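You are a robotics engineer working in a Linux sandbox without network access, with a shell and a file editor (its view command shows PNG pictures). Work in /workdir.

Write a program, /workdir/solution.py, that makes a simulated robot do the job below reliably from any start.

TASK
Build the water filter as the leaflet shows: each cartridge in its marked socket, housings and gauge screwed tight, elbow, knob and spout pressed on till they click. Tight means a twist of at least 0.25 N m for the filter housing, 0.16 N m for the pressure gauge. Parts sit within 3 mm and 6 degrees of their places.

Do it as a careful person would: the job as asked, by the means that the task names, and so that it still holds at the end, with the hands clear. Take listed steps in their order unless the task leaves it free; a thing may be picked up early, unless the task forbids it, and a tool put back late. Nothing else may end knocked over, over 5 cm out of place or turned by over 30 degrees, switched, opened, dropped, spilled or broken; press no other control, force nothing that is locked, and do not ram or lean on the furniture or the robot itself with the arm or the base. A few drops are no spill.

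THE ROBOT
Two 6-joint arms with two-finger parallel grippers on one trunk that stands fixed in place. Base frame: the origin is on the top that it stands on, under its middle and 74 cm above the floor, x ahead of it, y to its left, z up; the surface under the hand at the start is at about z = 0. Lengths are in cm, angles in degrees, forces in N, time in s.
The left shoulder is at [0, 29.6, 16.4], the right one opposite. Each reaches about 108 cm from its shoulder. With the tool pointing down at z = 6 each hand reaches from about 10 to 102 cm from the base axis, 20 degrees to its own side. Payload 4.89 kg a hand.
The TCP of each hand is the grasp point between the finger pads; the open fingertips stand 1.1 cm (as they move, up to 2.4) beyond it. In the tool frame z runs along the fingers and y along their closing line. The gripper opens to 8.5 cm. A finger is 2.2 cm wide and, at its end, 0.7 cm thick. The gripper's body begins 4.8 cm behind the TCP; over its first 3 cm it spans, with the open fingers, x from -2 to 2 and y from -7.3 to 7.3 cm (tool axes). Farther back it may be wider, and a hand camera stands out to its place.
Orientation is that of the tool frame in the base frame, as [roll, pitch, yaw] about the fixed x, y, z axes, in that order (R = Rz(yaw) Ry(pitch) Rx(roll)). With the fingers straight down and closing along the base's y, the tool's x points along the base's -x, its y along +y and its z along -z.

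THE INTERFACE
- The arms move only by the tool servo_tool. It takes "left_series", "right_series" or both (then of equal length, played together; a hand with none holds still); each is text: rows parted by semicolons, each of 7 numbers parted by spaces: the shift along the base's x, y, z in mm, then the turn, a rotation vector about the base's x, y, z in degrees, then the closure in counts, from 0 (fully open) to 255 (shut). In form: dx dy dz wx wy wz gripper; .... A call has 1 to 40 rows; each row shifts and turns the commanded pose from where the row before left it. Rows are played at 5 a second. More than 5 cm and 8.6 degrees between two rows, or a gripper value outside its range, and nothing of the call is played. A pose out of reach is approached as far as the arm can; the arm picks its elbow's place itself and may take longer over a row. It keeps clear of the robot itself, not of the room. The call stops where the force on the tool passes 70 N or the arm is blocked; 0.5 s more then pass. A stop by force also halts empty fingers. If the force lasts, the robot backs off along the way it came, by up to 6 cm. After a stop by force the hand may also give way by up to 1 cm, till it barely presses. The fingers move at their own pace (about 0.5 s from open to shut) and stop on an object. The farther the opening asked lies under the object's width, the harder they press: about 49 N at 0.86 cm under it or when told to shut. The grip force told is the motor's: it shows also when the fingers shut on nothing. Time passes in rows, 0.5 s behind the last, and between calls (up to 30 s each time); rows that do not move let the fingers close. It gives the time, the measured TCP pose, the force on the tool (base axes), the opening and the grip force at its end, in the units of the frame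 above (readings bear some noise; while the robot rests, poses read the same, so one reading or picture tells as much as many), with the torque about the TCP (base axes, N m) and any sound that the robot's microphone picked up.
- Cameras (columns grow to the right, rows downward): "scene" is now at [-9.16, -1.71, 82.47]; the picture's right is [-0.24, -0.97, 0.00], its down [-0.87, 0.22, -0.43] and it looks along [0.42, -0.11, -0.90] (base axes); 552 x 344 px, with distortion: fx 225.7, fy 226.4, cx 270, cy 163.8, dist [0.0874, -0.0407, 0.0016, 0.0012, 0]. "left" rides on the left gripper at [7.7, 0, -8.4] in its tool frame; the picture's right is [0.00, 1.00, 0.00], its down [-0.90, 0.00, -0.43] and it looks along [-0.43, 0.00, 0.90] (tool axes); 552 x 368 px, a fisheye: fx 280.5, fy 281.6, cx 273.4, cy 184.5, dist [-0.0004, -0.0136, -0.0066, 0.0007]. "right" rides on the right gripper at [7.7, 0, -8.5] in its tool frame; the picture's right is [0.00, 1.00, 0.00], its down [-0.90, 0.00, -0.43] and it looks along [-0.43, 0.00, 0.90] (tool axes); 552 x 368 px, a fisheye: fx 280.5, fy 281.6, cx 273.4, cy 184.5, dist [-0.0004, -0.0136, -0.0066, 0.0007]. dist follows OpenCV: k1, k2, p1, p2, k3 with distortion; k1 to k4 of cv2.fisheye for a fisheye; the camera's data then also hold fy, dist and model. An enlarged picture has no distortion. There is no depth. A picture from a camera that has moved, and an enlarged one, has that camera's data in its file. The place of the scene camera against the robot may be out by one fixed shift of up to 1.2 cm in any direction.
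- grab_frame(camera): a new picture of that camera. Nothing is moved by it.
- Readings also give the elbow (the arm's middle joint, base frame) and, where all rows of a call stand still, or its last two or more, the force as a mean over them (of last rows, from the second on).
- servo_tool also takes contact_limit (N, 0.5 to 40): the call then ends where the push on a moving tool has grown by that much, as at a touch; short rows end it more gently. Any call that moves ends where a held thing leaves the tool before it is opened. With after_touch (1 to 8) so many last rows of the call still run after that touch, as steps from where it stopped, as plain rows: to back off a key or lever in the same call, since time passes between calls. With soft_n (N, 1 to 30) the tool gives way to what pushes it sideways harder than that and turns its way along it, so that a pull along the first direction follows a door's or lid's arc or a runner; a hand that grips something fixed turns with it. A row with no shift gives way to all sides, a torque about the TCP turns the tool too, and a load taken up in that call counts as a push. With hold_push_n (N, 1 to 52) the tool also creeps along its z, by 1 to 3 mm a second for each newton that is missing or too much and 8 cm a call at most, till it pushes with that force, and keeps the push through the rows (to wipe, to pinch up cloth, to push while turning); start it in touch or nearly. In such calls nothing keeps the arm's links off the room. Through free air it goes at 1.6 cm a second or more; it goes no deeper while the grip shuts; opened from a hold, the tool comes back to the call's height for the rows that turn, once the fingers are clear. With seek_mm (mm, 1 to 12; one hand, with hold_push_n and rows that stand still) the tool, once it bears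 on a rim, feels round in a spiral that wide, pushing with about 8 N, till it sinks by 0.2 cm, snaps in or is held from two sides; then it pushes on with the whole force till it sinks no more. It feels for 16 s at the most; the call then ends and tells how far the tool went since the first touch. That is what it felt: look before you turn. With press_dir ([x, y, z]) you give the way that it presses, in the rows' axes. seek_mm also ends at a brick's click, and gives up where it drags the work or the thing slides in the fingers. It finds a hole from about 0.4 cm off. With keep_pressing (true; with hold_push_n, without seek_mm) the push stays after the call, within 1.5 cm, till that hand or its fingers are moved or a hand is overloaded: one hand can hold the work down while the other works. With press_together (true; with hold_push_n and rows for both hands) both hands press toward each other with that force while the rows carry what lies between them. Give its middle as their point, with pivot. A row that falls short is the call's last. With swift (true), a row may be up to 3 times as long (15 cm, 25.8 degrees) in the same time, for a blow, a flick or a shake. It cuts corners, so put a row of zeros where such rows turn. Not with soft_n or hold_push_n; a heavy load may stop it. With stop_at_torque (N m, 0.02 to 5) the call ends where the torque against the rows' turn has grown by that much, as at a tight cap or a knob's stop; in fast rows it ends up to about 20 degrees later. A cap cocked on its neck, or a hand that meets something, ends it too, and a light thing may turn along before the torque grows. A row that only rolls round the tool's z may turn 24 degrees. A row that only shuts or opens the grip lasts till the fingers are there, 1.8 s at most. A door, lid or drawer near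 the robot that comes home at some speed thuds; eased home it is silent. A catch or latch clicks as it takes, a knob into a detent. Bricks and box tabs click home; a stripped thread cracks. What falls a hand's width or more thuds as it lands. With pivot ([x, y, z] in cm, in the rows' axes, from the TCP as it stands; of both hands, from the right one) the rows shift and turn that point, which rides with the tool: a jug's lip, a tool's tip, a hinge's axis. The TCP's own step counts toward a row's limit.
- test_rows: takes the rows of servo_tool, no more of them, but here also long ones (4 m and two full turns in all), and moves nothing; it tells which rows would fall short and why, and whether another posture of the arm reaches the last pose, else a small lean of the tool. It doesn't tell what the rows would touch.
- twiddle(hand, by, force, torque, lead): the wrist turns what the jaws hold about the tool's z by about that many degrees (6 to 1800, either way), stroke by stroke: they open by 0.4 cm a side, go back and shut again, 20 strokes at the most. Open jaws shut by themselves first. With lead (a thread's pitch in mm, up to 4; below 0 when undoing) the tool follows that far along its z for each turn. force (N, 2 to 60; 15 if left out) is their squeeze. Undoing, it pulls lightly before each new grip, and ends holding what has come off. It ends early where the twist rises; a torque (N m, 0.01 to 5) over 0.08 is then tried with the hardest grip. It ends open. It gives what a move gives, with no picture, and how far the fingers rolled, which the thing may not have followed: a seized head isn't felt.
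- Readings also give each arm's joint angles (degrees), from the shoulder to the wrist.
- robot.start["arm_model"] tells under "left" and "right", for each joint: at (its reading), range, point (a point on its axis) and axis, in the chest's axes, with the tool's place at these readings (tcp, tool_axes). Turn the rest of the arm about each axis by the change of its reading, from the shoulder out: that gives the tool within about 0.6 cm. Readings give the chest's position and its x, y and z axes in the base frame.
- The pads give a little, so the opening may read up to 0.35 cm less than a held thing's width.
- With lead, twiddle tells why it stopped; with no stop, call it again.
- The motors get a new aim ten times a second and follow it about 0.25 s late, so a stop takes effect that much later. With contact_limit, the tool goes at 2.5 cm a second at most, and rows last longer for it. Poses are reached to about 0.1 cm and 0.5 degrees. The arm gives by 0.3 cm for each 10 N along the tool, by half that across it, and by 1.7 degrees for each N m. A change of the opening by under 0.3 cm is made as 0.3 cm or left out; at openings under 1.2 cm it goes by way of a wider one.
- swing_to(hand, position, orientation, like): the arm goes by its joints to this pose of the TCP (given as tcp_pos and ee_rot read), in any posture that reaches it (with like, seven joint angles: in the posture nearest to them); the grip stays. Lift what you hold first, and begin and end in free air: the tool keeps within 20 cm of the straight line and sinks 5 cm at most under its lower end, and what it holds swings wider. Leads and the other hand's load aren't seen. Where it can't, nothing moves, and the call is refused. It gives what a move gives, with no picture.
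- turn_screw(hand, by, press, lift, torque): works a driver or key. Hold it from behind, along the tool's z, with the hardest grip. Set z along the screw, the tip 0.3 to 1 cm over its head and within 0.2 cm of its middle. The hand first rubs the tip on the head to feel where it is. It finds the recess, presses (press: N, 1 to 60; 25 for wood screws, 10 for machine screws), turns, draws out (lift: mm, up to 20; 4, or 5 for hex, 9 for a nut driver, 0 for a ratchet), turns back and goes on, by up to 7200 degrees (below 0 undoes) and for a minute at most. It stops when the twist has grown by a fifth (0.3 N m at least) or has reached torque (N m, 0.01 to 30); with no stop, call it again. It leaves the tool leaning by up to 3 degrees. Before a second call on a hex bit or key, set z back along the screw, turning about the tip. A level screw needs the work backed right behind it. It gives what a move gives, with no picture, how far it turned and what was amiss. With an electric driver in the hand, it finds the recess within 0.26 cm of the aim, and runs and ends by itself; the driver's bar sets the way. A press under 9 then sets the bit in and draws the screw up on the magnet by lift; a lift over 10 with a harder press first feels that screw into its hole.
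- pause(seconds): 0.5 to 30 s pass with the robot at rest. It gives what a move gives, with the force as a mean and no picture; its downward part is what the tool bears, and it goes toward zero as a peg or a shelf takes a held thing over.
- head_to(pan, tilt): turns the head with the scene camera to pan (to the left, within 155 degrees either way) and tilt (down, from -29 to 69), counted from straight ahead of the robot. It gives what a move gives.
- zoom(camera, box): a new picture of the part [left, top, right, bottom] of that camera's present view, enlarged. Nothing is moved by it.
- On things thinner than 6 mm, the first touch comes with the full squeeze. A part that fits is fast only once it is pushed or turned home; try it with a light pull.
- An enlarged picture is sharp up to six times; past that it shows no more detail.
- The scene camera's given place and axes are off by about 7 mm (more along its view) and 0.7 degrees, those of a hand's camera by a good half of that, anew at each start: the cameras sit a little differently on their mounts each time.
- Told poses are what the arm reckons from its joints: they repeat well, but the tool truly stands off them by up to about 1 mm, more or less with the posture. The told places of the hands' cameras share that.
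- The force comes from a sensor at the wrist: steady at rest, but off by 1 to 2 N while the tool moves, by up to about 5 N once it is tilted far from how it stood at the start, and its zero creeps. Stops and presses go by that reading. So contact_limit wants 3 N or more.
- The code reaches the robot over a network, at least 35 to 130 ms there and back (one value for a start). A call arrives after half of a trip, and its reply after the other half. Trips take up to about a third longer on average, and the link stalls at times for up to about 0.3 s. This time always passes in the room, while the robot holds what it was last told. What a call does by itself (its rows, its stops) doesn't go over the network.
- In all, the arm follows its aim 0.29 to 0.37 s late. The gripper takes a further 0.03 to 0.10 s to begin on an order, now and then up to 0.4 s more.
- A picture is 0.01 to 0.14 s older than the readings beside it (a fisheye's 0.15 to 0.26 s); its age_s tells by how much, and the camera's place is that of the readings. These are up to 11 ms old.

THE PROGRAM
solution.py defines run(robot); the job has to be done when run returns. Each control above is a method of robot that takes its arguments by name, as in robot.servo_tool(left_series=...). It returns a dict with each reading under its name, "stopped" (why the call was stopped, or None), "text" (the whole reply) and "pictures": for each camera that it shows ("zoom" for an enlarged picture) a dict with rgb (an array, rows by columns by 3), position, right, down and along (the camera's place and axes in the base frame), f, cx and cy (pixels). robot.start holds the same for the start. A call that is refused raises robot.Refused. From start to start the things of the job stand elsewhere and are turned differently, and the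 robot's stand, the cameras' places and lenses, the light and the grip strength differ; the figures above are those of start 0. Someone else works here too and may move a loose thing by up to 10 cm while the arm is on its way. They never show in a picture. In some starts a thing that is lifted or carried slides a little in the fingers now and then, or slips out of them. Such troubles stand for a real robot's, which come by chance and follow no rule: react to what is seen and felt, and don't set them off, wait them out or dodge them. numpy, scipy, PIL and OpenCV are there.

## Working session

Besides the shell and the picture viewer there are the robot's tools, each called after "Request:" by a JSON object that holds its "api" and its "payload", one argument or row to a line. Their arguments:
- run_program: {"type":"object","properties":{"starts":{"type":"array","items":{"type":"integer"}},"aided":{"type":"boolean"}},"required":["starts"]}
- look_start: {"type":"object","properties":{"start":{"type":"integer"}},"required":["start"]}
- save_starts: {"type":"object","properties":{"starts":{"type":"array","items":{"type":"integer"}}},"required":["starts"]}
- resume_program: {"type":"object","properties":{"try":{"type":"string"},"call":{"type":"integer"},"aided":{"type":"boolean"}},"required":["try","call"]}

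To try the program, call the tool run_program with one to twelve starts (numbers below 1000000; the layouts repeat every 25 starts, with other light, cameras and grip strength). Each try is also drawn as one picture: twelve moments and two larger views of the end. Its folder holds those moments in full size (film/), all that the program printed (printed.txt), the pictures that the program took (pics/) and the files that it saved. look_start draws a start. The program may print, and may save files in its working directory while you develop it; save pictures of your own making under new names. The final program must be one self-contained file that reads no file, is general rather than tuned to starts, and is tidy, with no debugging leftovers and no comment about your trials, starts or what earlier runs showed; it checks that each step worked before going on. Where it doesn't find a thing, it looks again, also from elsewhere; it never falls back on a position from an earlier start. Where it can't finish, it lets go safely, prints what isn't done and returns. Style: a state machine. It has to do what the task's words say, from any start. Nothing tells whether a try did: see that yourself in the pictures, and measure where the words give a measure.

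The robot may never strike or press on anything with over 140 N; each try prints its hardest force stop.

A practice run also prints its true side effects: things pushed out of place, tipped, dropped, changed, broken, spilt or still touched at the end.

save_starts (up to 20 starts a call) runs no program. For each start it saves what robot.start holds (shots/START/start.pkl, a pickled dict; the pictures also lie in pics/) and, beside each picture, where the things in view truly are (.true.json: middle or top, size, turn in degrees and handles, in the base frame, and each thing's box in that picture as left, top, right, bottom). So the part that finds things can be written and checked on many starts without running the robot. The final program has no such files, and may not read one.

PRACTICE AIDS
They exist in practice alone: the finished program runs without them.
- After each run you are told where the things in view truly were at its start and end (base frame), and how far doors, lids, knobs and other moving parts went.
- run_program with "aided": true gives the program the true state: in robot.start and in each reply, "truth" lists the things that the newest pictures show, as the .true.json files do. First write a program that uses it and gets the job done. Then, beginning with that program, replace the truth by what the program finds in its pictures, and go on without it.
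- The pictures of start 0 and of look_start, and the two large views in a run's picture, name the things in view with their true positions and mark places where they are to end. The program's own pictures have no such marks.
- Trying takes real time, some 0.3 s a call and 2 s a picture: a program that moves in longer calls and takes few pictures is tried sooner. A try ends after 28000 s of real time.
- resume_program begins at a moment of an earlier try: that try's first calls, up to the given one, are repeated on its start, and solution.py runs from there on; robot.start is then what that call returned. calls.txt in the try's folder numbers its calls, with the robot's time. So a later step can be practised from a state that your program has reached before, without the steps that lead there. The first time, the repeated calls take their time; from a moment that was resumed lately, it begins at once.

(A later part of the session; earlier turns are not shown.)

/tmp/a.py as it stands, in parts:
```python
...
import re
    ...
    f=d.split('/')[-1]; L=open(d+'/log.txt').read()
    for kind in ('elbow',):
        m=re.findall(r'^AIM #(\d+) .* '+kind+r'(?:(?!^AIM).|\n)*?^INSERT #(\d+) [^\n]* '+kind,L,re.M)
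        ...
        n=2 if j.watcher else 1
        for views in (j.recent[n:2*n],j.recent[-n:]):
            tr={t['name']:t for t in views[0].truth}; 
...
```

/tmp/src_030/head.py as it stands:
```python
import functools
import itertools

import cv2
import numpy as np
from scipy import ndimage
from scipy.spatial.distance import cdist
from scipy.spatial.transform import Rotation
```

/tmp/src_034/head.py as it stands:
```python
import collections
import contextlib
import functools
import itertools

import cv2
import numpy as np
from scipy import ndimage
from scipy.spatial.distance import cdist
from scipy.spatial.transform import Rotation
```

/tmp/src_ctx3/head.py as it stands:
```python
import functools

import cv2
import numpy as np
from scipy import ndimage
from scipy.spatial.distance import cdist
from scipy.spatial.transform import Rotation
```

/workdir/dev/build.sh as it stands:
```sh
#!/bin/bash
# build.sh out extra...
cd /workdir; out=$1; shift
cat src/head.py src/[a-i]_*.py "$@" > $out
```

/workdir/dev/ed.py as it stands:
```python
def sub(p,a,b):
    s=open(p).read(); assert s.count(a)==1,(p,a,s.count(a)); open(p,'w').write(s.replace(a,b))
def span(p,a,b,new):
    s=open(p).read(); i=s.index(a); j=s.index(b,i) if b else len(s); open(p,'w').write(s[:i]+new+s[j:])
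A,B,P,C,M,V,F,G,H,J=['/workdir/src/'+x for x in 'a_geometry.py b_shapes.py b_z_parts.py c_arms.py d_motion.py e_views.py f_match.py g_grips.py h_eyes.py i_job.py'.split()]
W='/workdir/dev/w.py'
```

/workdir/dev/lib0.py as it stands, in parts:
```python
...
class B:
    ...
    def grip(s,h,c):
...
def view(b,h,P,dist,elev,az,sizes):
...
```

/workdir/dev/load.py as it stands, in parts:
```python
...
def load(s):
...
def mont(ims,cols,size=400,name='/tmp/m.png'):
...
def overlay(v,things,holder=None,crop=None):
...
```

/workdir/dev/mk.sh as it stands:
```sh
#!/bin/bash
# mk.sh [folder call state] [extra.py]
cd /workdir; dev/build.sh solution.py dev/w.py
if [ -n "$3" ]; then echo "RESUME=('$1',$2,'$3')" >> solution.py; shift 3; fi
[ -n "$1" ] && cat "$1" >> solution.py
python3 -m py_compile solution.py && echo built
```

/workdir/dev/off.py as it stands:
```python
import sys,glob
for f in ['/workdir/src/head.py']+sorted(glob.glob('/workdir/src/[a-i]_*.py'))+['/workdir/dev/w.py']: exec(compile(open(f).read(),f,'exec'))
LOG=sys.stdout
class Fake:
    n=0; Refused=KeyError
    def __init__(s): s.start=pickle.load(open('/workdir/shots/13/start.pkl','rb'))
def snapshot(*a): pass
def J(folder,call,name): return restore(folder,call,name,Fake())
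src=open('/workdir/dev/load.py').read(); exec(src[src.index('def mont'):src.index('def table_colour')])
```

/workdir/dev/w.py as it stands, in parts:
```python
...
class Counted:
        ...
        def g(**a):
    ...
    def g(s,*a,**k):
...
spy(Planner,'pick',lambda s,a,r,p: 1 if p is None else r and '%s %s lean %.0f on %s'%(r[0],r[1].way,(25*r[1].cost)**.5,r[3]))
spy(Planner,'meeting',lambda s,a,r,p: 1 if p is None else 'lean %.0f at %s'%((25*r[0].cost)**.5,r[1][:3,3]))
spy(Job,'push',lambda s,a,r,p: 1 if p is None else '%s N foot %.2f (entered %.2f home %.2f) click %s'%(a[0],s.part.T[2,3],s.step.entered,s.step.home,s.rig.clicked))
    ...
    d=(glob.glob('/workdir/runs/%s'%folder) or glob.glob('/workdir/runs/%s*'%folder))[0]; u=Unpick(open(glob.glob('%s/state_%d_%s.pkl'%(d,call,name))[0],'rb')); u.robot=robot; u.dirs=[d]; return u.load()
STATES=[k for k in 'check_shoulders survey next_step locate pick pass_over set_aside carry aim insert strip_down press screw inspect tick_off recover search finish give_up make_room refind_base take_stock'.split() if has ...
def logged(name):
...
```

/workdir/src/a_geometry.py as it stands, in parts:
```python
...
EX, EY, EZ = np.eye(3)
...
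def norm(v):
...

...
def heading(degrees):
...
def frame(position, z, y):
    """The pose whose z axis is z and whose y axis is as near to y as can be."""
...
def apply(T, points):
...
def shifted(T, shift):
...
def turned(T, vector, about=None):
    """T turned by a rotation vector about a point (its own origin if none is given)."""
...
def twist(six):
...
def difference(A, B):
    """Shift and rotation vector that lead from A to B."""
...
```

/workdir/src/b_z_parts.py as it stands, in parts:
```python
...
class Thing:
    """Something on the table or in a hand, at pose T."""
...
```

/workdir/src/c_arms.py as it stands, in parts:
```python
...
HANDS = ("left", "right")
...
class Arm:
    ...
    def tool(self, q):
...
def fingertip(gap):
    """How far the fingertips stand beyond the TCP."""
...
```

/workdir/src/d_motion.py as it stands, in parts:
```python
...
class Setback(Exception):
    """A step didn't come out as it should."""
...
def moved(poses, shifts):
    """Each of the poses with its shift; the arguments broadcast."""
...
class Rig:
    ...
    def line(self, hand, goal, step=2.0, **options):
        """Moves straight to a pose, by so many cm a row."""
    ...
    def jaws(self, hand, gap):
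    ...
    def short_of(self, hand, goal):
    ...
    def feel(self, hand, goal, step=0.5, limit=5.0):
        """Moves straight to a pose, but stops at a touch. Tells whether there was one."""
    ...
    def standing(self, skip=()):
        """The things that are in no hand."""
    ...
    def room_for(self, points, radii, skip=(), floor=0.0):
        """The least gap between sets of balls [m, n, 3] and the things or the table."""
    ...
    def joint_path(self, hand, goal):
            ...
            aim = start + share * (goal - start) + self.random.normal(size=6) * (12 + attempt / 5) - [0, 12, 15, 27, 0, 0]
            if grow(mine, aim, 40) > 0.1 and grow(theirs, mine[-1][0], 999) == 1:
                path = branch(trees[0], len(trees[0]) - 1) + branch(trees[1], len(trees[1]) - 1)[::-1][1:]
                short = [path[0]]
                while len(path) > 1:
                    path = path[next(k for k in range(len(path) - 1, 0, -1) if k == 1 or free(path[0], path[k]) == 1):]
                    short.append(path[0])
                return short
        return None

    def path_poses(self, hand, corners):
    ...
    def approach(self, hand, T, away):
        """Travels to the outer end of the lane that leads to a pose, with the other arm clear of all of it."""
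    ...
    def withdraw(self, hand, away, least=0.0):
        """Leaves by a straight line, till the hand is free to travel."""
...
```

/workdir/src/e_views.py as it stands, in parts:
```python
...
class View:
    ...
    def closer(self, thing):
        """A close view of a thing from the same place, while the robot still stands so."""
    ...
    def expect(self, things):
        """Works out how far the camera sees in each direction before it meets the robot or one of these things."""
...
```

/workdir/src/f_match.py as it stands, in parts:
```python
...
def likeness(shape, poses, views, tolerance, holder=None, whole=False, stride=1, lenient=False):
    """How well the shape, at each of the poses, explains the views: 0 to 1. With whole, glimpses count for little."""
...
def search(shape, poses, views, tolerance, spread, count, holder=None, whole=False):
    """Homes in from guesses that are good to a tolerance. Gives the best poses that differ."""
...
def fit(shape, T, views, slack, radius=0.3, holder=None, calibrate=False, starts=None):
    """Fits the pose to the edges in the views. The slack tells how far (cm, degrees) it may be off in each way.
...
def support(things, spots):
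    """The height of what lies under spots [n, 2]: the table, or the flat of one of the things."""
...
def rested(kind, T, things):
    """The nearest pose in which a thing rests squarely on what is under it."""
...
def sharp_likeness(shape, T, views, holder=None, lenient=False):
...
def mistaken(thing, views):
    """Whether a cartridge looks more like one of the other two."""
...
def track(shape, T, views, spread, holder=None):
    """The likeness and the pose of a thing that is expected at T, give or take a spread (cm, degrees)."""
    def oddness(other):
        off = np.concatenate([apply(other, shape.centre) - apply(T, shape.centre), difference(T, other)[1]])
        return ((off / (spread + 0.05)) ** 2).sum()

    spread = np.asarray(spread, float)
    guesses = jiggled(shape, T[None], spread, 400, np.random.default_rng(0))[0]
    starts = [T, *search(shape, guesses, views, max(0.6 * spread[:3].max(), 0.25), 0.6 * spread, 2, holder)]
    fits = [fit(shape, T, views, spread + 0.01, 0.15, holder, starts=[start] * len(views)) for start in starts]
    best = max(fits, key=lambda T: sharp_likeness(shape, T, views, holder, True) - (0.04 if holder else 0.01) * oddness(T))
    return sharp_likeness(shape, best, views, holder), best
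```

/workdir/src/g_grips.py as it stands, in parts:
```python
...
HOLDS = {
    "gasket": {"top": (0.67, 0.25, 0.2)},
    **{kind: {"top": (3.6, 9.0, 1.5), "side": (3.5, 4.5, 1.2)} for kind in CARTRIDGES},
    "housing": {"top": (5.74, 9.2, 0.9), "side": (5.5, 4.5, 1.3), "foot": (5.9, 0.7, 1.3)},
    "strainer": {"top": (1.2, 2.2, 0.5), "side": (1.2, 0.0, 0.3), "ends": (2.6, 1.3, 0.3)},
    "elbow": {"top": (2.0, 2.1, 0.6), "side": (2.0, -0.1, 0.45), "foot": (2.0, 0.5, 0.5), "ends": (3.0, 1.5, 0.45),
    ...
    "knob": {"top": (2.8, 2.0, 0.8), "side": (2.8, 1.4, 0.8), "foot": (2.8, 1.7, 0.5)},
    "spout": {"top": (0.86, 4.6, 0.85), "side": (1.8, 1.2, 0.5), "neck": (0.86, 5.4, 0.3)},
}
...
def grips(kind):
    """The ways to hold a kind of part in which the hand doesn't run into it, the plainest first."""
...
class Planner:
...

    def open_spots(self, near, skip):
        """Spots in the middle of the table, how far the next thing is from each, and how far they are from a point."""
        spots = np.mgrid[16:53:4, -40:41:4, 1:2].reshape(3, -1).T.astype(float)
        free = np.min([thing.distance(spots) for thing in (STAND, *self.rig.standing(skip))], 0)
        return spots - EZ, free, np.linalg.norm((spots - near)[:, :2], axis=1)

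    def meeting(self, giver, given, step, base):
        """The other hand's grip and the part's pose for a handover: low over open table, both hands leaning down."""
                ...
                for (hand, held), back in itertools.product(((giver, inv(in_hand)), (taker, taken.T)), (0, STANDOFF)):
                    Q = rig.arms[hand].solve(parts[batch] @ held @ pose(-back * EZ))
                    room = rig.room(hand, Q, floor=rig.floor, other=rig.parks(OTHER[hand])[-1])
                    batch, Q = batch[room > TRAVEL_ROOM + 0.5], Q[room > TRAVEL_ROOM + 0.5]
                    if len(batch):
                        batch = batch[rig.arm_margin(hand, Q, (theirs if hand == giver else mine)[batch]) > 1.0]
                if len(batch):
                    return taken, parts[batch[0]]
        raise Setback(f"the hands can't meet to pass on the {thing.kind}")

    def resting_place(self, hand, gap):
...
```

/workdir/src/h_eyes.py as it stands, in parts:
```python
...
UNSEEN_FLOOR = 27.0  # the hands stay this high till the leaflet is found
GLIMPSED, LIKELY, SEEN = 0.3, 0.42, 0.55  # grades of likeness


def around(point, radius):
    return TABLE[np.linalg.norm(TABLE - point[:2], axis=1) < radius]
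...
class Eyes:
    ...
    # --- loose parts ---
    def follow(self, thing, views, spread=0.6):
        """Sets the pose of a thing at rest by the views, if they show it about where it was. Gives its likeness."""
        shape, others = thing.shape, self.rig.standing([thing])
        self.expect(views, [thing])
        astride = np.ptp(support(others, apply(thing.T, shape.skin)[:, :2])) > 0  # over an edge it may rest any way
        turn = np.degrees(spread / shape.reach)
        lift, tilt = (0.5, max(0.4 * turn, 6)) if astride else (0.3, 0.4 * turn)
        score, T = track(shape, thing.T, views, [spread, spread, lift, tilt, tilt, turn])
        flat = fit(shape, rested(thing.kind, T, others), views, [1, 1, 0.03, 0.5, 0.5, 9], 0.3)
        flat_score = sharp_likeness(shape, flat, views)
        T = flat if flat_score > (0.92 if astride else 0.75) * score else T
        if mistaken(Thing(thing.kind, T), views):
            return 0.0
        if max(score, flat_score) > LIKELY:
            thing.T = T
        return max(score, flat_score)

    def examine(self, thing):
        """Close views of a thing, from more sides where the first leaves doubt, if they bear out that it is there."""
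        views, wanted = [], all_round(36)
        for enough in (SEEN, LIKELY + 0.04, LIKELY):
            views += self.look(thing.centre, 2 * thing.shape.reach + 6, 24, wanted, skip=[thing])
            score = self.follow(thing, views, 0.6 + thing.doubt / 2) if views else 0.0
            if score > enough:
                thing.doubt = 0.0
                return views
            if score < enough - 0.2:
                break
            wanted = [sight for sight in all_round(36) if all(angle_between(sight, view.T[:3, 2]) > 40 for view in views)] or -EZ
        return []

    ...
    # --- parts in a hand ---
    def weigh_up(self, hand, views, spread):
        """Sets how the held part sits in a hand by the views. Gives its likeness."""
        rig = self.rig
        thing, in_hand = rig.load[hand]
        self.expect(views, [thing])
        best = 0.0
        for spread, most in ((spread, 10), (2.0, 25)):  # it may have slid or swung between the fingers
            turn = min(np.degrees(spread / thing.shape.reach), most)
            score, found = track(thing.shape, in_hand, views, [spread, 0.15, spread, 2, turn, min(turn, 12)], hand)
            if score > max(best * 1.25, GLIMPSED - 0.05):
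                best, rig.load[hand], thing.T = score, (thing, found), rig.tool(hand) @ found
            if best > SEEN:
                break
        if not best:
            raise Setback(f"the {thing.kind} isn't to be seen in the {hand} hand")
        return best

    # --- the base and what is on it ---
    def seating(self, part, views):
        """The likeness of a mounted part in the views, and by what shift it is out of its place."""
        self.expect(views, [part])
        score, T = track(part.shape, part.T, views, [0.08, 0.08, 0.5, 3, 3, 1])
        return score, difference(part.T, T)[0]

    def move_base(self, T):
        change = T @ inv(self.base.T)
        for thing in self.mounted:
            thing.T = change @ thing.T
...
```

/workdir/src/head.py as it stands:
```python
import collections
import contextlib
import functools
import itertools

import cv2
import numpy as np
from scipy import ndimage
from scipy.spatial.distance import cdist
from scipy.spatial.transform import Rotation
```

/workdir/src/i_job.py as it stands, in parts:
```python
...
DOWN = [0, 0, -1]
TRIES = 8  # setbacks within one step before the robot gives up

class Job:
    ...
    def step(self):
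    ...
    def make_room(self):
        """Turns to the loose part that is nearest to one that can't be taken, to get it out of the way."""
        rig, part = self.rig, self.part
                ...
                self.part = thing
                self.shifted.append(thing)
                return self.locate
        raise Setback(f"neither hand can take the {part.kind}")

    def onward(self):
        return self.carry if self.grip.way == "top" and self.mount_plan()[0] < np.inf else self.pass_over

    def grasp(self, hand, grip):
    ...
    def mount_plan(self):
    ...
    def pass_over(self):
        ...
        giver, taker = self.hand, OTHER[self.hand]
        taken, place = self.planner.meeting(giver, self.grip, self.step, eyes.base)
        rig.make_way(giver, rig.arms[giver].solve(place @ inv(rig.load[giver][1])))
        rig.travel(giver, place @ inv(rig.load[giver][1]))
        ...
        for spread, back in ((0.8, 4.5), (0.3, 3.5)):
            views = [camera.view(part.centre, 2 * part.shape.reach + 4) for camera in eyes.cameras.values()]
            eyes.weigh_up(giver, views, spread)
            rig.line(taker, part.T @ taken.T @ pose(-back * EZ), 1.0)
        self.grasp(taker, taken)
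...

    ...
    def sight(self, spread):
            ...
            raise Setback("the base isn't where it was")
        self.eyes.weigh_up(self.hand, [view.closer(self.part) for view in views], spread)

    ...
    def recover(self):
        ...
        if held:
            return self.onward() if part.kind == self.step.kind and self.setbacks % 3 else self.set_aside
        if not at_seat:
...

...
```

```bash
cd /workdir; export OMP_NUM_THREADS=1 OPENBLAS_NUM_THREADS=1; sed -i "s/for kind in ('elbow',)/for kind in ('spout',)/; s/for views in (j.recent\[n:2\*n\],j.recent\[-n:\])/for views in (j.recent[-n:],)/" /tmp/a.py; python3 /tmp/a.py; sed -n 1,60p src/c_arms.py
```

```text
start104 1   0.1 -13.4/0.63  -6.3/0.63  -4.1/0.66  -0.2/0.69   2.5/0.62   8.0/0.64  12.2/0.61
start105 2  -0.2 -11.3/0.63  -4.0/0.64  -2.3/0.70   2.3/0.72   4.6/0.71   9.5/0.69  13.2/0.60
start107 2   0.8 -12.8/0.65  -7.9/0.69  -3.5/0.76   0.1/0.75   2.8/0.71   8.0/0.64  10.9/0.57
start108 1   0.2 -13.8/0.59  -7.4/0.63  -3.1/0.62   0.2/0.65   2.7/0.66   7.6/0.63  12.8/0.64
start112 2  -0.7 -12.1/0.54  -8.7/0.55  -4.8/0.68  -0.2/0.75   3.9/0.69   9.2/0.63  11.6/0.58
start113 2   0.5 -12.9/0.64  -9.0/0.67  -4.3/0.69  -0.9/0.72   3.9/0.70   8.8/0.66  11.5/0.67
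start114 1   1.7 -10.9/0.61  -7.2/0.62  -3.3/0.62   2.1/0.65   5.7/0.61   6.8/0.59  10.2/0.58
start124 2  -0.4 -11.6/0.63  -7.8/0.71  -3.5/0.71  -0.2/0.72   4.9/0.70   8.7/0.64  11.8/0.61
start110 2   0.7 -12.1/0.74  -6.1/0.69  -2.2/0.71   0.4/0.72   6.1/0.69   9.0/0.69  14.9/0.71
start111 1   0.7 -15.7/0.55 -10.2/0.59  -5.8/0.62  -1.7/0.66   2.3/0.56   6.7/0.55  11.0/0.56
start116 2   0.9 -10.1/0.59  -6.7/0.62  -3.1/0.60  -0.1/0.68   3.6/0.71   8.6/0.68  13.4/0.59
start118 1  -3.1 -11.0/0.60  -7.6/0.60  -0.1/0.65   1.4/0.67   6.6/0.61   8.1/0.63  13.1/0.60
start119 2   0.1 -13.4/0.64  -8.2/0.65  -3.9/0.70   0.3/0.74   3.4/0.75   6.0/0.70  12.8/0.65
start120 2  -1.3 -13.6/0.65  -7.0/0.66  -2.9/0.67   0.3/0.77   3.3/0.76   6.3/0.72  13.0/0.66
start121 1  -0.6 -11.8/0.56  -9.2/0.56  -3.4/0.62   1.6/0.66   5.1/0.63   8.7/0.61  13.3/0.61
# ----------------------------------------------------------------------------
# The arms: kinematics, bodies and free paths
# ----------------------------------------------------------------------------
HANDS = ("left", "right")
OTHER = {"left": "right", "right": "left"}
JOINT_MARGIN = 2.5


class Arm:
    """One arm. Joints are arrays [..., 6]; the left arm is the mirror image of the right."""

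    SHOULDER, UPPER, FORE, ELBOW_IN, WRIST_OUT, WRIST, TOOL = 13.8, 42.5, 39.2, 13.1, 12.7, 10.0, 24.2

    def __init__(self, hand, start):
        model = start["arm_model"][hand]
        chest = pose(start["chest position"], np.array(start["chest axes"]).T)
        self.mirror = np.array([1.0, 1.0 if hand == "right" else -1.0, 1.0])
        self.root = apply(chest, model["point"][0]) * self.mirror
        self.low, self.high = np.delete(np.array(model["range"], float), 2, axis=0).T

    def chain(self, q):
        """Points and directions along the arm, and the tool's pose."""
        a = np.radians(np.asarray(q, float))[..., None]
        out = np.cos(a[..., 0, :]) * EX + np.sin(a[..., 0, :]) * EY
        side = np.cross(EZ, out)
        fore_angle = a[..., 1, :] + a[..., 2, :]
        pitch = fore_angle - a[..., 3, :]
        upper = np.sin(a[..., 1, :]) * out + np.cos(a[..., 1, :]) * EZ
        fore = np.sin(fore_angle) * out + np.cos(fore_angle) * EZ
        link = np.cos(pitch) * out - np.sin(pitch) * EZ
        z = np.sin(a[..., 4, :]) * np.cross(side, link) + np.cos(a[..., 4, :]) * side
        x = -np.cos(a[..., 5, :]) * link - np.sin(a[..., 5, :]) * np.cross(z, link)
        shoulder = self.root + self.SHOULDER * side
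        elbow = shoulder + self.UPPER * upper
        wrist1 = elbow - self.ELBOW_IN * side + self.FORE * fore
        wrist2 = wrist1 + self.WRIST_OUT * side
        wrist3 = wrist2 + self.WRIST * link
        m = self.mirror
        T = np.zeros(z.shape[:-1] + (4, 4))
        T[..., :3, 0], T[..., :3, 2] = x * m, z * m
        T[..., :3, 1], T[..., :3, 3], T[..., 3, 3] = np.cross(z * m, x * m), (wrist3 + self.TOOL * z) * m, 1
        return T, [v * m for v in (shoulder, elbow, wrist1, wrist2, wrist3, side, upper, fore, link, z)]

    def tool(self, q):
        return self.chain(q)[0]

    def solve(self, T):
        """Joints for tool poses [..., 4, 4] with the elbow up, NaN where there are none."""
        T = np.asarray(T)
        x, z = T[..., :3, 0] * self.mirror, T[..., :3, 2] * self.mirror
        wrist3 = T[..., :3, 3] * self.mirror - self.TOOL * z - self.root
        offset = self.SHOULDER - self.ELBOW_IN + self.WRIST_OUT
        with np.errstate(invalid="ignore"):
            q1 = np.arctan2(wrist3[..., 1], wrist3[..., 0]) - np.arcsin(offset / np.hypot(wrist3[..., 0], wrist3[..., 1]))
            out = np.cos(q1)[..., None] * EX + np.sin(q1)[..., None] * EY
            side = np.cross(EZ, out)
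            q5 = np.arccos(np.clip((z * side).sum(-1), -1, 1))
            link = unit(np.cross(z, side))
            pitch = np.arctan2(-link[..., 2], (link * out).sum(-1))
            wrist2 = wrist3 - self.WRIST * link
```

```bash
cd /workdir; export OMP_NUM_THREADS=1 OPENBLAS_NUM_THREADS=1; cat > /tmp/a.py <<'E'
exec(open('/workdir/dev/off.py').read())
import re
R=collections.defaultdict(list)
for d in sorted(glob.glob('/workdir/runs/03[78]_start*')):
    f=d.split('/')[-1]
    for p in glob.glob(d+'/state_*_insert.pkl'):
        n=int(p.split('_')[-2]); j=J(f,n,'insert')
        D=j.rig.load[j.hand][1]@j.grip.T
        s,t=difference(np.eye(4),D); R[j.part.kind].append((round(norm(s),1),round(norm(t)),f[4:]))
for k,v in R.items(): print(k,len(v),sorted(v)[-3:],sorted(v,key=lambda x:x[1])[-4:])
E
python3 /tmp/a.py; sed -n 1,101p src/a_geometry.py | grep -E '^def ' ; grep -n "def fingertip" -A4 src/c_arms.py
```

```text
gasket 58 [(0.3, 2, 'start124'), (0.4, 4, 'start116'), (0.6, 14, 'start124')] [(0.1, 5, 'start120'), (0.1, 6, 'start110'), (0.1, 6, 'start114'), (0.6, 14, 'start124')]
housing 52 [(0.2, 2, 'start121'), (0.3, 0, 'start110'), (0.4, 1, 'start107')] [(0.2, 2, 'start114'), (0.1, 2, 'start100'), (0.1, 2, 'start111'), (0.2, 2, 'start121')]
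knob 15 [(0.2, 2, 'start110'), (0.3, 0, 'start111'), (0.4, 1, 'start121')] [(0.1, 1, 'start119'), (0.1, 1, 'start120'), (0.4, 1, 'start121'), (0.2, 2, 'start110')]
carbon 19 [(0.2, 1, 'start118'), (0.2, 2, 'start124'), (0.5, 3, 'start104')] [(0.1, 1, 'start119'), (0.1, 1, 'start121'), (0.2, 2, 'start124'), (0.5, 3, 'start104')]
elbow 15 [(0.3, 3, 'start116'), (0.4, 8, 'start118'), (0.5, 2, 'start114')] [(0.2, 3, 'start120'), (0.2, 5, 'start110'), (0.4, 8, 'start118'), (0.1, 10, 'start104')]
mineral 18 [(0.2, 1, 'start120'), (0.3, 0, 'start107'), (0.3, 0, 'start118')] [(0.0, 1, 'start100'), (0.1, 1, 'start110'), (0.2, 1, 'start111'), (0.2, 1, 'start120')]
sediment 19 [(0.2, 0, 'start111'), (0.2, 0, 'start119'), (0.2, 1, 'start115')] [(0.1, 0, 'start121'), (0.0, 1, 'start110'), (0.1, 1, 'start110'), (0.2, 1, 'start115')]
strainer 16 [(0.3, 2, 'start110'), (0.4, 2, 'start110'), (0.4, 2, 'start114')] [(0.1, 2, 'start112'), (0.4, 2, 'start114'), (0.4, 2, 'start110'), (0.2, 2, 'start120')]
spout 16 [(0.6, 3, 'start111'), (1.0, 6, 'start114'), (1.0, 13, 'start121')] [(0.6, 3, 'start111'), (1.0, 6, 'start114'), (0.4, 6, 'start116'), (1.0, 13, 'start121')]
gauge 15 [(0.3, 1, 'start112'), (0.4, 1, 'start107'), (0.5, 1, 'start104')] [(0.2, 1, 'start119'), (0.2, 1, 'start120'), (0.1, 1, 'start121'), (0.2, 2, 'start114')]
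def norm(v):
def unit(v):
def rot(vector):
def rotvec(R):
def angle_between(a, b):
def rot_between(a, b):
def across(a):
def heading(degrees):
def yaw_of(v):
def wrap(degrees):
def pose(position=(0, 0, 0), R=None):
def frame(position, z, y):
def inv(T):
def apply(T, points):
def shifted(T, shift):
def turned(T, vector, about=None):
def twist(six):
def difference(A, B):
def between(A, B, count):
131:def fingertip(gap):
132-    """How far the fingertips stand beyond the TCP."""
133-    return min(2.42, np.sqrt(32.66 - (gap / 2 - 0.5) ** 2) - 3.22)
134-
135-
```

```bash
cd /workdir; export OMP_NUM_THREADS=1 OPENBLAS_NUM_THREADS=1; cat > /tmp/e.py <<'E'
exec(open('/workdir/dev/ed.py').read())
sub(G,'"side": (5.5, 4.5, 1.3)','"side": (5.75, 4.5, 1.3)')
sub(G,'"spout": {"top": (0.86, 4.6, 0.85),','"spout": {"top": (0.86, 6.4, 0.85),')
sub(F,'''    starts = [T, *search(shape, guesses, views, max(0.6 * spread[:3].max(), 0.25), 0.6 * spread, 2, holder)]
''','''    starts = [T, *search(shape, guesses, views, max(0.6 * spread[:3].max(), 0.25), 0.6 * spread, 2, holder)]
    if holder and not shape.round:
        starts += [T @ twist([0, 0, 0, 0, 0, share * spread[5]]) for share in (-1, -0.5, 0.5, 1)]
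''')
sub(H,'''GLIMPSED, LIKELY, SEEN = 0.3, 0.42, 0.55  # grades of likeness
''','''GLIMPSED, LIKELY, SEEN = 0.3, 0.42, 0.55  # grades of likeness
TWO_ENDED = ("housing", "knob")  # these look much the same end for end
PLAY = {"spout": (3, 1)}  # how far a part is likely to swing and to twist between the pads, where that is little
''')
span(H,'    def follow(self','    def examine','''    def follow(self, thing, views, spread=0.6):
        """Sets the pose of a thing at rest by the views, if they show it about where it was. Gives its likeness."""
        def settled(T):
            score, T = track(shape, T, views, [spread, spread, lift, tilt, tilt, turn])
            flat = fit(shape, rested(thing.kind, T, others), views, [1, 1, 0.03, 0.5, 0.5, 9], 0.3)
            flat_score = sharp_likeness(shape, flat, views)
            return max(score, flat_score), flat if flat_score > (0.92 if astride else 0.75) * score else T

        shape, others = thing.shape, self.rig.standing([thing])
        self.expect(views, [thing])
        astride = np.ptp(support(others, apply(thing.T, shape.skin)[:, :2])) > 0  # over an edge it may rest any way
        turn = np.degrees(spread / shape.reach)
        lift, tilt = (0.5, max(0.4 * turn, 6)) if astride else (0.3, 0.4 * turn)
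        score, T = settled(thing.T)
        if thing.kind in TWO_ENDED and score > GLIMPSED:
            spread = max(spread, 0.6)
            reversed_score, reversed_T = settled(T @ turned(np.eye(4), 180 * EX, shape.centre))
            if reversed_score > 1.04 * score:
                score, T = reversed_score, reversed_T
        if mistaken(Thing(thing.kind, T), views):
            return 0.0
        if score > LIKELY:
            thing.T = T
        return score

''')
span(H,'    def weigh_up(self','    # --- the base and what','''    def weigh_up(self, hand, views, spread):
        """Sets how the held part sits in a hand by the views. Gives its likeness."""
        def guesses():
            """Where it may sit, and give or take how much: as it was taken, slid a little, or hanging by one end."""
            yield in_hand, spread, *np.minimum(np.degrees(spread / shape.reach), PLAY.get(thing.kind, (10, 10)))
            yield in_hand, 2.0, *np.minimum(np.degrees(2.0 / shape.reach), (25, 12))
            if best < LIKELY:
                centre, steps = apply(in_hand, shape.centre), np.arange(-shape.reach, shape.reach, 1.0)
                swings = np.array([turned(in_hand, angle * EY, centre) for angle in range(0, 360, 15)])
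                poses = moved(swings[:, None], [[x - centre[0], 0, z - centre[2]] for x in steps for z in steps + 1])
                yield search(shape, poses.reshape(-1, 4, 4), views, 1.0, [1, 0.2, 1, 3, 10, 6], 2, hand)[0], 0.5, 6, 6

        rig = self.rig
        thing, in_hand = rig.load[hand]
        self.expect(views, [thing])
        shape, best = thing.shape, 0.0
        for guess, slide, swing, spin in guesses():
            score, found = track(shape, guess, views, [slide, 0.15, slide, 2, swing, spin], hand)
            if score > max(best * 1.25, GLIMPSED - 0.05):
                best, rig.load[hand], thing.T = score, (thing, found), rig.tool(hand) @ found
            if best > SEEN:
                break
        if not best:
            raise Setback(f"the {thing.kind} isn't to be seen in the {hand} hand")
        return best

''')
sub(G,'''        raise Setback(f"the hands can't meet to pass on the {thing.kind}")
''','''        return None
''')
sub(G,'''    def open_spots(self''','''    def drag(self, thing):
        """For a lying part: the hand, its opening and pose with the fingertips astride the part, and a shift into the open."""
        if "side" not in HOLDS[thing.kind] or thing.T[2, 2] ** 2 > 0.5:
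            return None
        width, height, _ = HOLDS[thing.kind]["side"]
        gap, hold = 0.7 * width, frame(apply(thing.T, [0, 0, height]), -EZ, np.cross(thing.T[:3, 2], EZ))
        turns = np.array(list(itertools.product((0, 12, -12, 24, -24), (0, 20, -20), (0, 180))))
        poses = np.array([hold @ twist([0, 0, 0, roll, lean, 0]) @ twist([0, 0, -0.36 * width - fingertip(gap), 0, 0, spin])
                          for roll, lean, spin in turns])
        shifts = np.array([6 * heading(azimuth) for azimuth in range(0, 360, 20)])
        skins = apply(thing.T, thing.shape.skin) + np.linspace(0, 1, 5)[:, None, None, None] * shifts[:, None]
        free = np.array([self.rig.room_for(skin, 0.0, [thing], floor=-9) for skin in skins])
        gains = np.minimum(free[-1], 4) - np.linalg.norm(thing.centre + shifts - [34, 0, 0], axis=1) / 20
        for k in np.argsort(-gains):
            if free[1:, k].min() > free[0, k] - 0.1 and free[-1, k] > free[0, k] + 1:
                for hand in sorted(HANDS, key=lambda hand: self.rig.short_of(hand, thing.T)):
                    costs = np.abs(turns) @ [1, 0.5, 0] + sum(
                        self.costs(hand, moved(poses, share * shifts[k]), -poses[:, :3, 2], gap, [thing]) for share in (0, 0.5, 1))
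                    if costs.min() < np.inf:
                        return hand, gap, poses[costs.argmin()], shifts[k]
        return None

    def open_spots(self''')
sub(J,'''        raise Setback(f"neither hand can take the {part.kind}")

    def onward(self):
        return self.carry if self.grip.way == "top" and self.mount_plan()[0] < np.inf else self.pass_over
''','''        return self.draw_clear

    def draw_clear(self):
        """Draws a part away from what it lies against, with the fingertips astride it."""
        rig, part = self.rig, self.part
        choice = self.planner.drag(part)
        if not choice:
            raise Setback(f"neither hand can take the {part.kind}")
        hand, gap, goal, shift = choice
        away = -goal[:3, 2]
        rig.jaws(hand, gap)
        rig.approach(hand, goal, away)
        rig.feel(hand, shifted(goal, away))
        rig.feel(hand, shifted(goal, -0.5 * away), 0.1, 3)
        start = rig.tool(hand)
        rig.feel(hand, shifted(start, shift), 0.4, 15)
        part.T, part.doubt = shifted(part.T, difference(start, rig.tool(hand))[0] * [1, 1, 0]), 2.0
        rig.line(hand, shifted(rig.tool(hand), 2 * away), 0.4)
        rig.withdraw(hand, away)
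        self.setbacks += 1
        return self.next_step

    def onward(self):
        return self.carry if self.grip.way == "top" and self.mount_plan()[0] < np.inf else self.pass_over

    def askew(self):
        """Whether the part has slid or swung too far between the fingers to be mounted from this hold."""
        shift, turn = difference(np.eye(4), self.rig.load[self.hand][1] @ self.grip.T)
        return norm(shift) > 1.8 or norm(turn) > 22

    def weigh_up(self, views, spread):
        self.eyes.weigh_up(self.hand, views, spread)
        if self.askew():
            raise Setback(f"the {self.part.kind} has slid in the {self.hand} hand")
''')
sub(J,'''        taken, place = self.planner.meeting(giver, self.grip, self.step, eyes.base)
''','''        meeting = self.planner.meeting(giver, self.grip, self.step, eyes.base)
        if not meeting:
            return self.set_aside
        taken, place = meeting
''')
sub(J,'''            views = [camera.view(part.centre, 2 * part.shape.reach + 4) for camera in eyes.cameras.values()]
            eyes.weigh_up(giver, views, spread)
''','''            self.weigh_up([camera.view(part.centre, 2 * part.shape.reach + 4) for camera in eyes.cameras.values()], spread)
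''')
sub(J,'self.eyes.weigh_up(self.hand, [view.closer(self.part) for view in views], spread)','self.weigh_up([view.closer(self.part) for view in views], spread)')
sub(J,'''            return self.onward() if part.kind == self.step.kind and self.setbacks % 3 else self.set_aside''','''            return self.onward() if part.kind == self.step.kind and self.setbacks % 3 and not self.askew() else self.set_aside''')
sub(J,'TRIES = 8 ','TRIES = 12 ')
sub(W,"else 'lean %.0f at %s'","else r and 'lean %.0f at %s'")
sub(W,"make_room refind_base","make_room draw_clear refind_base")
E
python3 /tmp/e.py; cat > /tmp/a.py <<'E'
exec(open('/workdir/dev/off.py').read())
j=J('038_start100',573,'failed'); print(j.eyes.weigh_up('right',j.recent,0.8), j.askew(), [ (t['centre'],t['tilt']) for t in j.recent[0].truth if 'housing' in t['name']], j.part.centre)
ims=[overlay(v,[j.part]) for v in j.recent]
for call,st in ((611,'pick'),(674,'pick'),(558,'pick')):
    j=J('038_start100',call,st); j.rig.readings['truth']=j.recent[-1].truth
    for n in (1,2): j.eyes.follow(j.part,j.side_views[:n]); print(j.part.T[:3,2])
    ims.append(overlay(j.side_views[0],[j.part]))
j=J('038_start106',361,'pick'); t=time.time(); print(j.planner.drag(j.part),time.time()-t)
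print([(g.way,round(g.cost)) for g in grips('spout') if g.way=='top'])
mont(ims,3)
E
python3 /tmp/a.py
```

```text
    weigh_up #0 0.64 views 2 in-hand change [-2.69  0.01  8.73] [  4.4 -87.8   3.9] foot [42.51 12.01 10.02] err [ 0.13 -0.71  0.55]
0.6381828145694001 True [([43.6, 9.3, 13.4], 139), ([37.2, -28.2, 8.8], 0), ([38.5, -19.9, 8.8], 0)] [43.73  8.59 13.95]
    follow #0 housing 0.74 views 1 at [43.57  2.72  2.94] moved [ 7.79 -5.89  0.01] [107.3 143.3  11.2] err [-0.03  0.02  0.04]
[-0.8  0.6 -0. ]
    follow #0 housing 0.78 views 2 at [43.55  2.74  2.93] moved [-0.02  0.02  0.02] [-0.2 -0.2 -0. ] err [-0.05  0.04  0.03]
[-0.8   0.6  -0.01]
    follow #0 housing 0.59 views 1 at [43.76  3.87  5.35] moved [-0.01 -0.01 10.69] [145.5 105.4  -0. ] err [-0.04  0.07 -0.05]
[ 0. -0. -1.]
    follow #0 housing 0.65 views 2 at [43.79  3.89  5.34] moved [ 0.04  0.02 -0.  ] [ 0.1  0.2 -0. ] err [-0.01  0.09 -0.06]
[-0. -0. -1.]
    follow #0 housing 0.63 views 1 at [ 41.12 -69.45   2.94] moved [0. 0. 0.] [ 0.  -0.   0.1] err [-0.08 -0.05  0.04]
[-0.36 -0.93 -0.  ]
    follow #0 housing 0.63 views 1 at [ 41.12 -69.45   2.94] moved [ 0. -0.  0.] [ 0. -0. -0.] err [-0.08 -0.05  0.04]
[-0.36 -0.93 -0.01]
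('left', 2.4499999999999997, array([[ 0.06,  1.  ,  0.  , 50.22],
       [ 1.  , -0.06,  0.  , 23.03],
       [ 0.  ,  0.  , -1.  ,  5.47],
       [ 0.  ,  0.  ,  0.  ,  1.  ]]), array([-5.64,  2.05,  0.  ])) 0.10260462760925293
[('top', 0), ('top', 0), ('top', 6), ('top', 6), ('top', 6), ('top', 6), ('top', 19), ('top', 19), ('top', 19), ('top', 19), ('top', 41), ('top', 41), ('top', 41), ('top', 41), ('top', 81), ('top', 81), ('top', 81), ('top', 81)]
```

View /tmp/m.png

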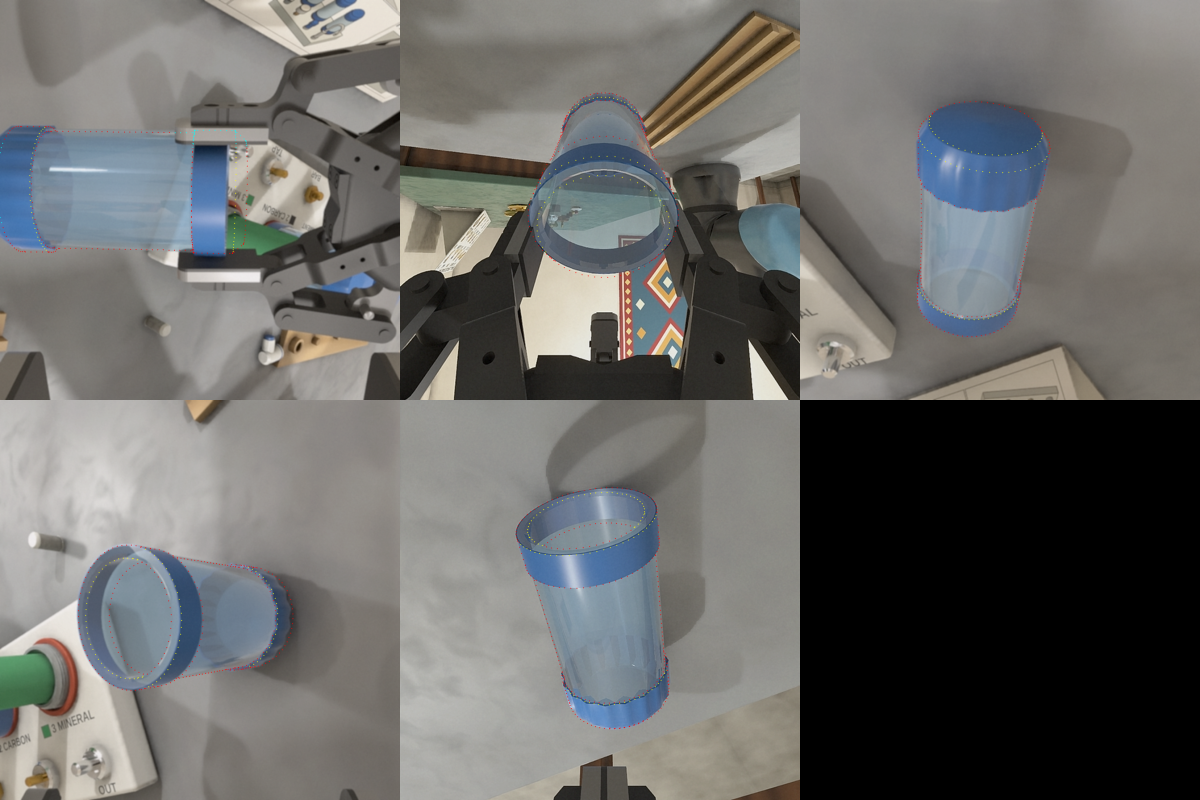

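```bash
cd /workdir; export OMP_NUM_THREADS=1 OPENBLAS_NUM_THREADS=1; cat > /tmp/e.py <<'E'
exec(open('/workdir/dev/ed.py').read())
sub(H,'def follow(self, thing, views, spread=0.6):','def follow(self, thing, views, spread=0.6, either_end=False):')
sub(H,'''        if thing.kind in TWO_ENDED and score > GLIMPSED:
            spread = max(spread, 0.6)
''','''        if either_end and score > GLIMPSED:
''')
sub(H,'self.follow(thing, views, 0.6 + thing.doubt / 2) if','self.follow(thing, views, 0.6 + thing.doubt / 2, thing.kind in TWO_ENDED) if')
E
python3 /tmp/e.py; cat /tmp/one.py; dev/mk.sh 038_start106 361 pick /tmp/one.py
```

```text
def before(job):
    job.steps[:]=job.steps[:1]; Job.finish=lambda s:None
built
```

Request:
{"api": "resume_program", "payload": {
  "try": "038_start106",
  "call": 361,
  "aided": true
}}

```text
start 106: the program ran to its end; ended at 852 s after 64 calls; force stops 0; side effects: none; picture: runs/040_start106/film.png
truly, at the start (base frame, cm): filter base middle [34.8, 3.1, 2.7], turned -134.0 degrees; rubber gasket middle [25.3, 41.6, 1.8], turned -95.0 degrees; sediment cartridge middle [36.4, 47.6, 5.0], turned 115.0 degrees; rubber gasket middle [24.6, 33.1, 1.8], turned -95.0 degrees; carbon cartridge middle [38.2, 36.3, 5.0], turned 140.0 degrees; rubber gasket middle [23.8, 24.6, 1.8], turned -95.0 degrees; mineral cartridge middle [57.3, 44.7, 5.0], turned 115.0 degrees; mesh strainer middle [14.7, -17.1, 1.3], turned -85.0 degrees; filter housing middle [46.4, -21.3, 2.9], turned -91.0 degrees; filter housing middle [36.2, -47.2, 2.9], turned -161.0 degrees; filter housing middle [44.5, -31.9, 2.9], turned 178.0 degrees; inlet elbow middle [17.5, -32.8, 0.9], turned 140.0 degrees; pressure gauge middle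 [15.6, -1.8, 1.5], turned -128.0 degrees; tap knob middle [19.8, -44.3, 1.4], turned 120.0 degrees; swan-neck spout middle [31.0, -25.9, 1.2], turned -51.0 degrees; water filter leaflet middle [62.9, 6.7, 13.3], turned -87.0 degrees
truly, at the end (base frame, cm): filter base middle [34.8, 3.1, 2.7], turned -134.0 degrees; rubber gasket middle [31.0, -5.0, 3.3], turned 110.0 degrees; sediment cartridge middle [42.6, 7.1, 8.0], turned 161.0 degrees; rubber gasket middle [36.9, 1.1, 3.3], turned 15.0 degrees; carbon cartridge middle [36.9, 1.1, 8.0], turned 122.0 degrees; rubber gasket middle [42.7, 7.2, 3.3], turned -98.0 degrees; mineral cartridge middle [30.9, -5.0, 8.0], turned 106.0 degrees; mesh strainer middle [14.7, -17.1, 1.3], turned -85.0 degrees; filter housing middle [46.4, -21.3, 2.9], turned -91.0 degrees; filter housing middle [36.2, -47.2, 2.9], turned -161.0 degrees; filter housing middle [44.5, -31.9, 2.9], turned 178.0 degrees; inlet elbow middle [17.5, -32.8, 0.9], turned 140.0 degrees; pressure gauge middle [15.6, -1.8, 1.5], turned -128.0 degrees; tap knob middle [19.8, -44.3, 1.4], turned 120.0 degrees; swan-neck spout middle [31.0, -25.9, 1.2], turned -51.0 degrees; water filter leaflet middle [63.1, 6.6, 13.3], turned -87.0 degrees
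end #425 t852 cpu10 left 0 mem 237
```

```bash
cd /workdir; sed -n '1,/^PICK #3[7-9]/p' runs/040_start106/log.txt | cut -c1-190; cp -r src /tmp/src_040; dev/mk.sh 038_start100 568 pass_over /tmp/one.py
```

```text
PICK #361 t729 cpu1 mineral
    pick #361 None
MAKE_ROOM #361 t729 cpu1 mineral
DRAW_CLEAR #361 t729 cpu1 mineral
      #362 l n1 [53.41, 18.91, 15.57] [159.5, 15.1, -125.5] F [-1.8, 0.8, 0.7] T [-0.16, -0.24, -0.05] g 2.44 0.0 
      #363 l n22 [50.25, 23.02, 14.46] [-179.8, 0.2, 86.6] F [-1.4, 0.2, -0.1] T [-0.06, -0.18, 0.02] g 2.44 0.1 
      #364 l n16 contac=5.0 [50.3, 23.03, 6.43] [-179.8, 0.2, 86.7] F [-1.4, 0.4, 0.6] T [-0.08, -0.18, 0.03] g 2.44 0.0 
      #365 l n15 contac=3 [50.28, 22.97, 5.5] [-179.8, 0.1, 86.7] F [-0.8, 0.3, 0.4] T [-0.1, -0.11, 0.03] g 2.44 0.1 ['stopped in row 12 (left hand): touch the tool got']
      #366 l n15 contac=15 [44.58, 25.11, 5.68] [179.9, 0.2, 86.6] F [0.6, -0.8, 5.4] T [-0.11, -0.18, 0.01] g 2.48 1.0 
      #367 l n5 [44.5, 25.11, 7.55] [-179.8, 0.2, 86.7] F [-1.1, 0.5, -0.5] T [-0.09, -0.14, 0.02] g 2.44 0.1 
      #368 l n5 [44.42, 25.11, 14.44] [-179.8, 0.2, 86.7] F [-1.1, 0.4, -0.4] T [-0.07, -0.13, 0.02] g 2.44 0.1 
NEXT_STEP #368 t750 cpu2 mineral
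LOCATE #368 t750 cpu2 mineral
      #369 l n4 [44.52, 29.45, 16.18] [-179.8, 21.5, 90.1] F [-0.6, 0.1, -0.8] T [-0.06, -0.07, 0.06] g 2.44 0.0 
    follow #370 mineral 0.77 views 1 at [44.88 25.4   1.79] moved [ 0.37 -0.27  0.  ] [-0.  -0.   0.6] err [-0.12 -0.   -0.01]
PICK #370 t752 cpu2 mineral
built
```

Request:
{"api": "resume_program", "payload": {
  "try": "038_start100",
  "call": 568,
  "aided": true
}}

```text
start 100: the program ran to its end; ended at 1437 s after 113 calls; force stops 0; side effects: none; picture: runs/041_start100/film.png
truly, at the start (base frame, cm): filter base middle [41.3, -20.4, 2.7], turned 81.0 degrees; rubber gasket middle [28.7, 26.6, 1.8], turned -91.0 degrees; sediment cartridge middle [26.2, -17.9, 5.0], turned -105.0 degrees; rubber gasket middle [28.5, 18.1, 1.8], turned -91.0 degrees; carbon cartridge middle [47.5, 1.4, 5.0], turned 156.0 degrees; rubber gasket middle [28.4, 9.6, 1.8], turned -91.0 degrees; mineral cartridge middle [13.1, 11.3, 5.0], turned -91.0 degrees; mesh strainer middle [30.1, -8.5, 1.3], turned -175.0 degrees; filter housing middle [41.2, -69.4, 2.9], turned -111.0 degrees; filter housing middle [36.5, -46.1, 2.9], turned 141.0 degrees; filter housing middle [37.4, -58.4, 5.4], turned -84.0 degrees; inlet elbow middle [24.9, -30.1, 0.9], turned -172.0 degrees; pressure gauge middle [45.5, -39.4, 1.5], turned 65.0 degrees; tap knob middle [50.9, -57.6, 1.4], turned 79.0 degrees; swan-neck spout middle [50.4, -48.7, 0.7], turned -18.0 degrees; water filter leaflet middle [67.7, -19.6, 13.3], turned -89.0 degrees
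truly, at the end (base frame, cm): filter base middle [41.3, -20.4, 2.7], turned 81.0 degrees; rubber gasket middle [39.9, -11.7, 3.2], turned 169.0 degrees; sediment cartridge middle [37.1, -28.2, 8.0], turned -100.0 degrees; rubber gasket middle [38.6, -19.9, 3.3], turned 141.0 degrees; carbon cartridge middle [38.5, -20.0, 8.0], turned 46.0 degrees; rubber gasket middle [37.3, -28.2, 3.2], turned -102.0 degrees; mineral cartridge middle [39.9, -11.7, 8.0], turned -73.0 degrees; mesh strainer middle [30.1, -8.5, 1.3], turned -175.0 degrees; filter housing middle [39.8, -11.6, 8.8], turned -118.0 degrees; filter housing middle [37.2, -28.2, 8.8], turned 136.0 degrees; filter housing middle [38.5, -19.9, 8.8], turned 149.0 degrees; inlet elbow middle [24.9, -30.1, 0.9], turned -172.0 degrees; pressure gauge middle [45.5, -39.4, 1.5], turned 65.0 degrees; tap knob middle [50.9, -57.6, 1.4], turned 79.0 degrees; swan-neck spout middle [50.4, -48.7, 0.7], turned -18.0 degrees; gasket rest middle [28.7, 18.2, 0.8], turned -90.0 degrees
  in pass_over #573
setback: the housing has slid in the right hand
end #681 t1437 cpu15 left 0 mem 225
```

```bash
cd /workdir; export OMP_NUM_THREADS=1 OPENBLAS_NUM_THREADS=1
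cat dev/all.sh; grep -n "meeting" dev/dry.py; timeout 570 dev/all.sh $(seq 0 11) 2>&1 | cut -c1-200 | tail -30
```

```text
#!/bin/bash
# all.sh layouts... : dry runs on two cores
cd /workdir; export OMP_NUM_THREADS=1 OPENBLAS_NUM_THREADS=1
printf '%s\n' "$@" | xargs -P 2 -n 1 python3 dev/dry.py
0 OK t1311 cpu38 lack []   
1 OK t1381 cpu78 lack [] gas Lt0 ASIDE gas Rt51 gas Lt51 hou Ls0 Rt0 nowatch elb Ls0 Rt22 nowatch  
2 OK t1406 cpu49 lack [] gas Rt12 ASIDE gas Lt32 ASIDE  
3 OK t1334 cpu46 lack []   
4 OK t1353 cpu41 lack ['board']   
6 OK t1175 cpu30 lack ['board', 'knob', 'strainer']   
5 OK t1313 cpu45 lack ['board']   
8 OK t1353 cpu38 lack ['board']   
7 OK t1355 cpu51 lack ['board'] gas Lt0 ASIDE min Rt0 nowatch  
9 OK t1381 cpu48 lack [] elb Re0 ASIDE  
10 OK t1380 cpu47 lack ['board']   
11 OK t1365 cpu54 lack [] gas Lt0 ASIDE  
```

```bash
cd /workdir; export OMP_NUM_THREADS=1 OPENBLAS_NUM_THREADS=1; timeout 575 dev/all.sh $(seq 12 24) 2>&1 | cut -c1-200 | tail -30; dev/mk.sh
```

```text
12 OK t1331 cpu38 lack []   
13 OK t1313 cpu51 lack []   
15 OK t1300 cpu33 lack ['board']   
14 OK t1397 cpu99 lack ['board'] gas Lt0 nowatch min Lt0 nowatch hou Rs0 Lt0 nowatch kno Lt0 nowatch spo Rs0 Lt0 nowatch  
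16 OK t1431 cpu57 lack [] gas Lt12 ASIDE str Rt0 nowatch elb Ls0 Rt22 nowatch  
17 OK t1317 cpu49 lack [] gas Rt51 str Rt0 nowatch elb Ls41 Rt12 nowatch  
18 OK t1324 cpu82 lack ['board'] min Lt0 nowatch kno Lt0 nowatch spo Rs0 Lt0 nowatch  
19 OK t1328 cpu38 lack ['board']   
21 OK t1361 cpu47 lack ['board']   
20 OK t1334 cpu52 lack [] gas Lt0 ASIDE elb Rs0 Lt22 nowatch  
22 OK t1170 cpu32 lack ['board', 'elbow', 'strainer']   
23 OK t1229 cpu36 lack ['board', 'strainer'] gas Lt0 ASIDE  
24 OK t1347 cpu55 lack [] sed Rt0 nowatch str Rt0 nowatch elb Ls0 Rt22 nowatch  
built
```

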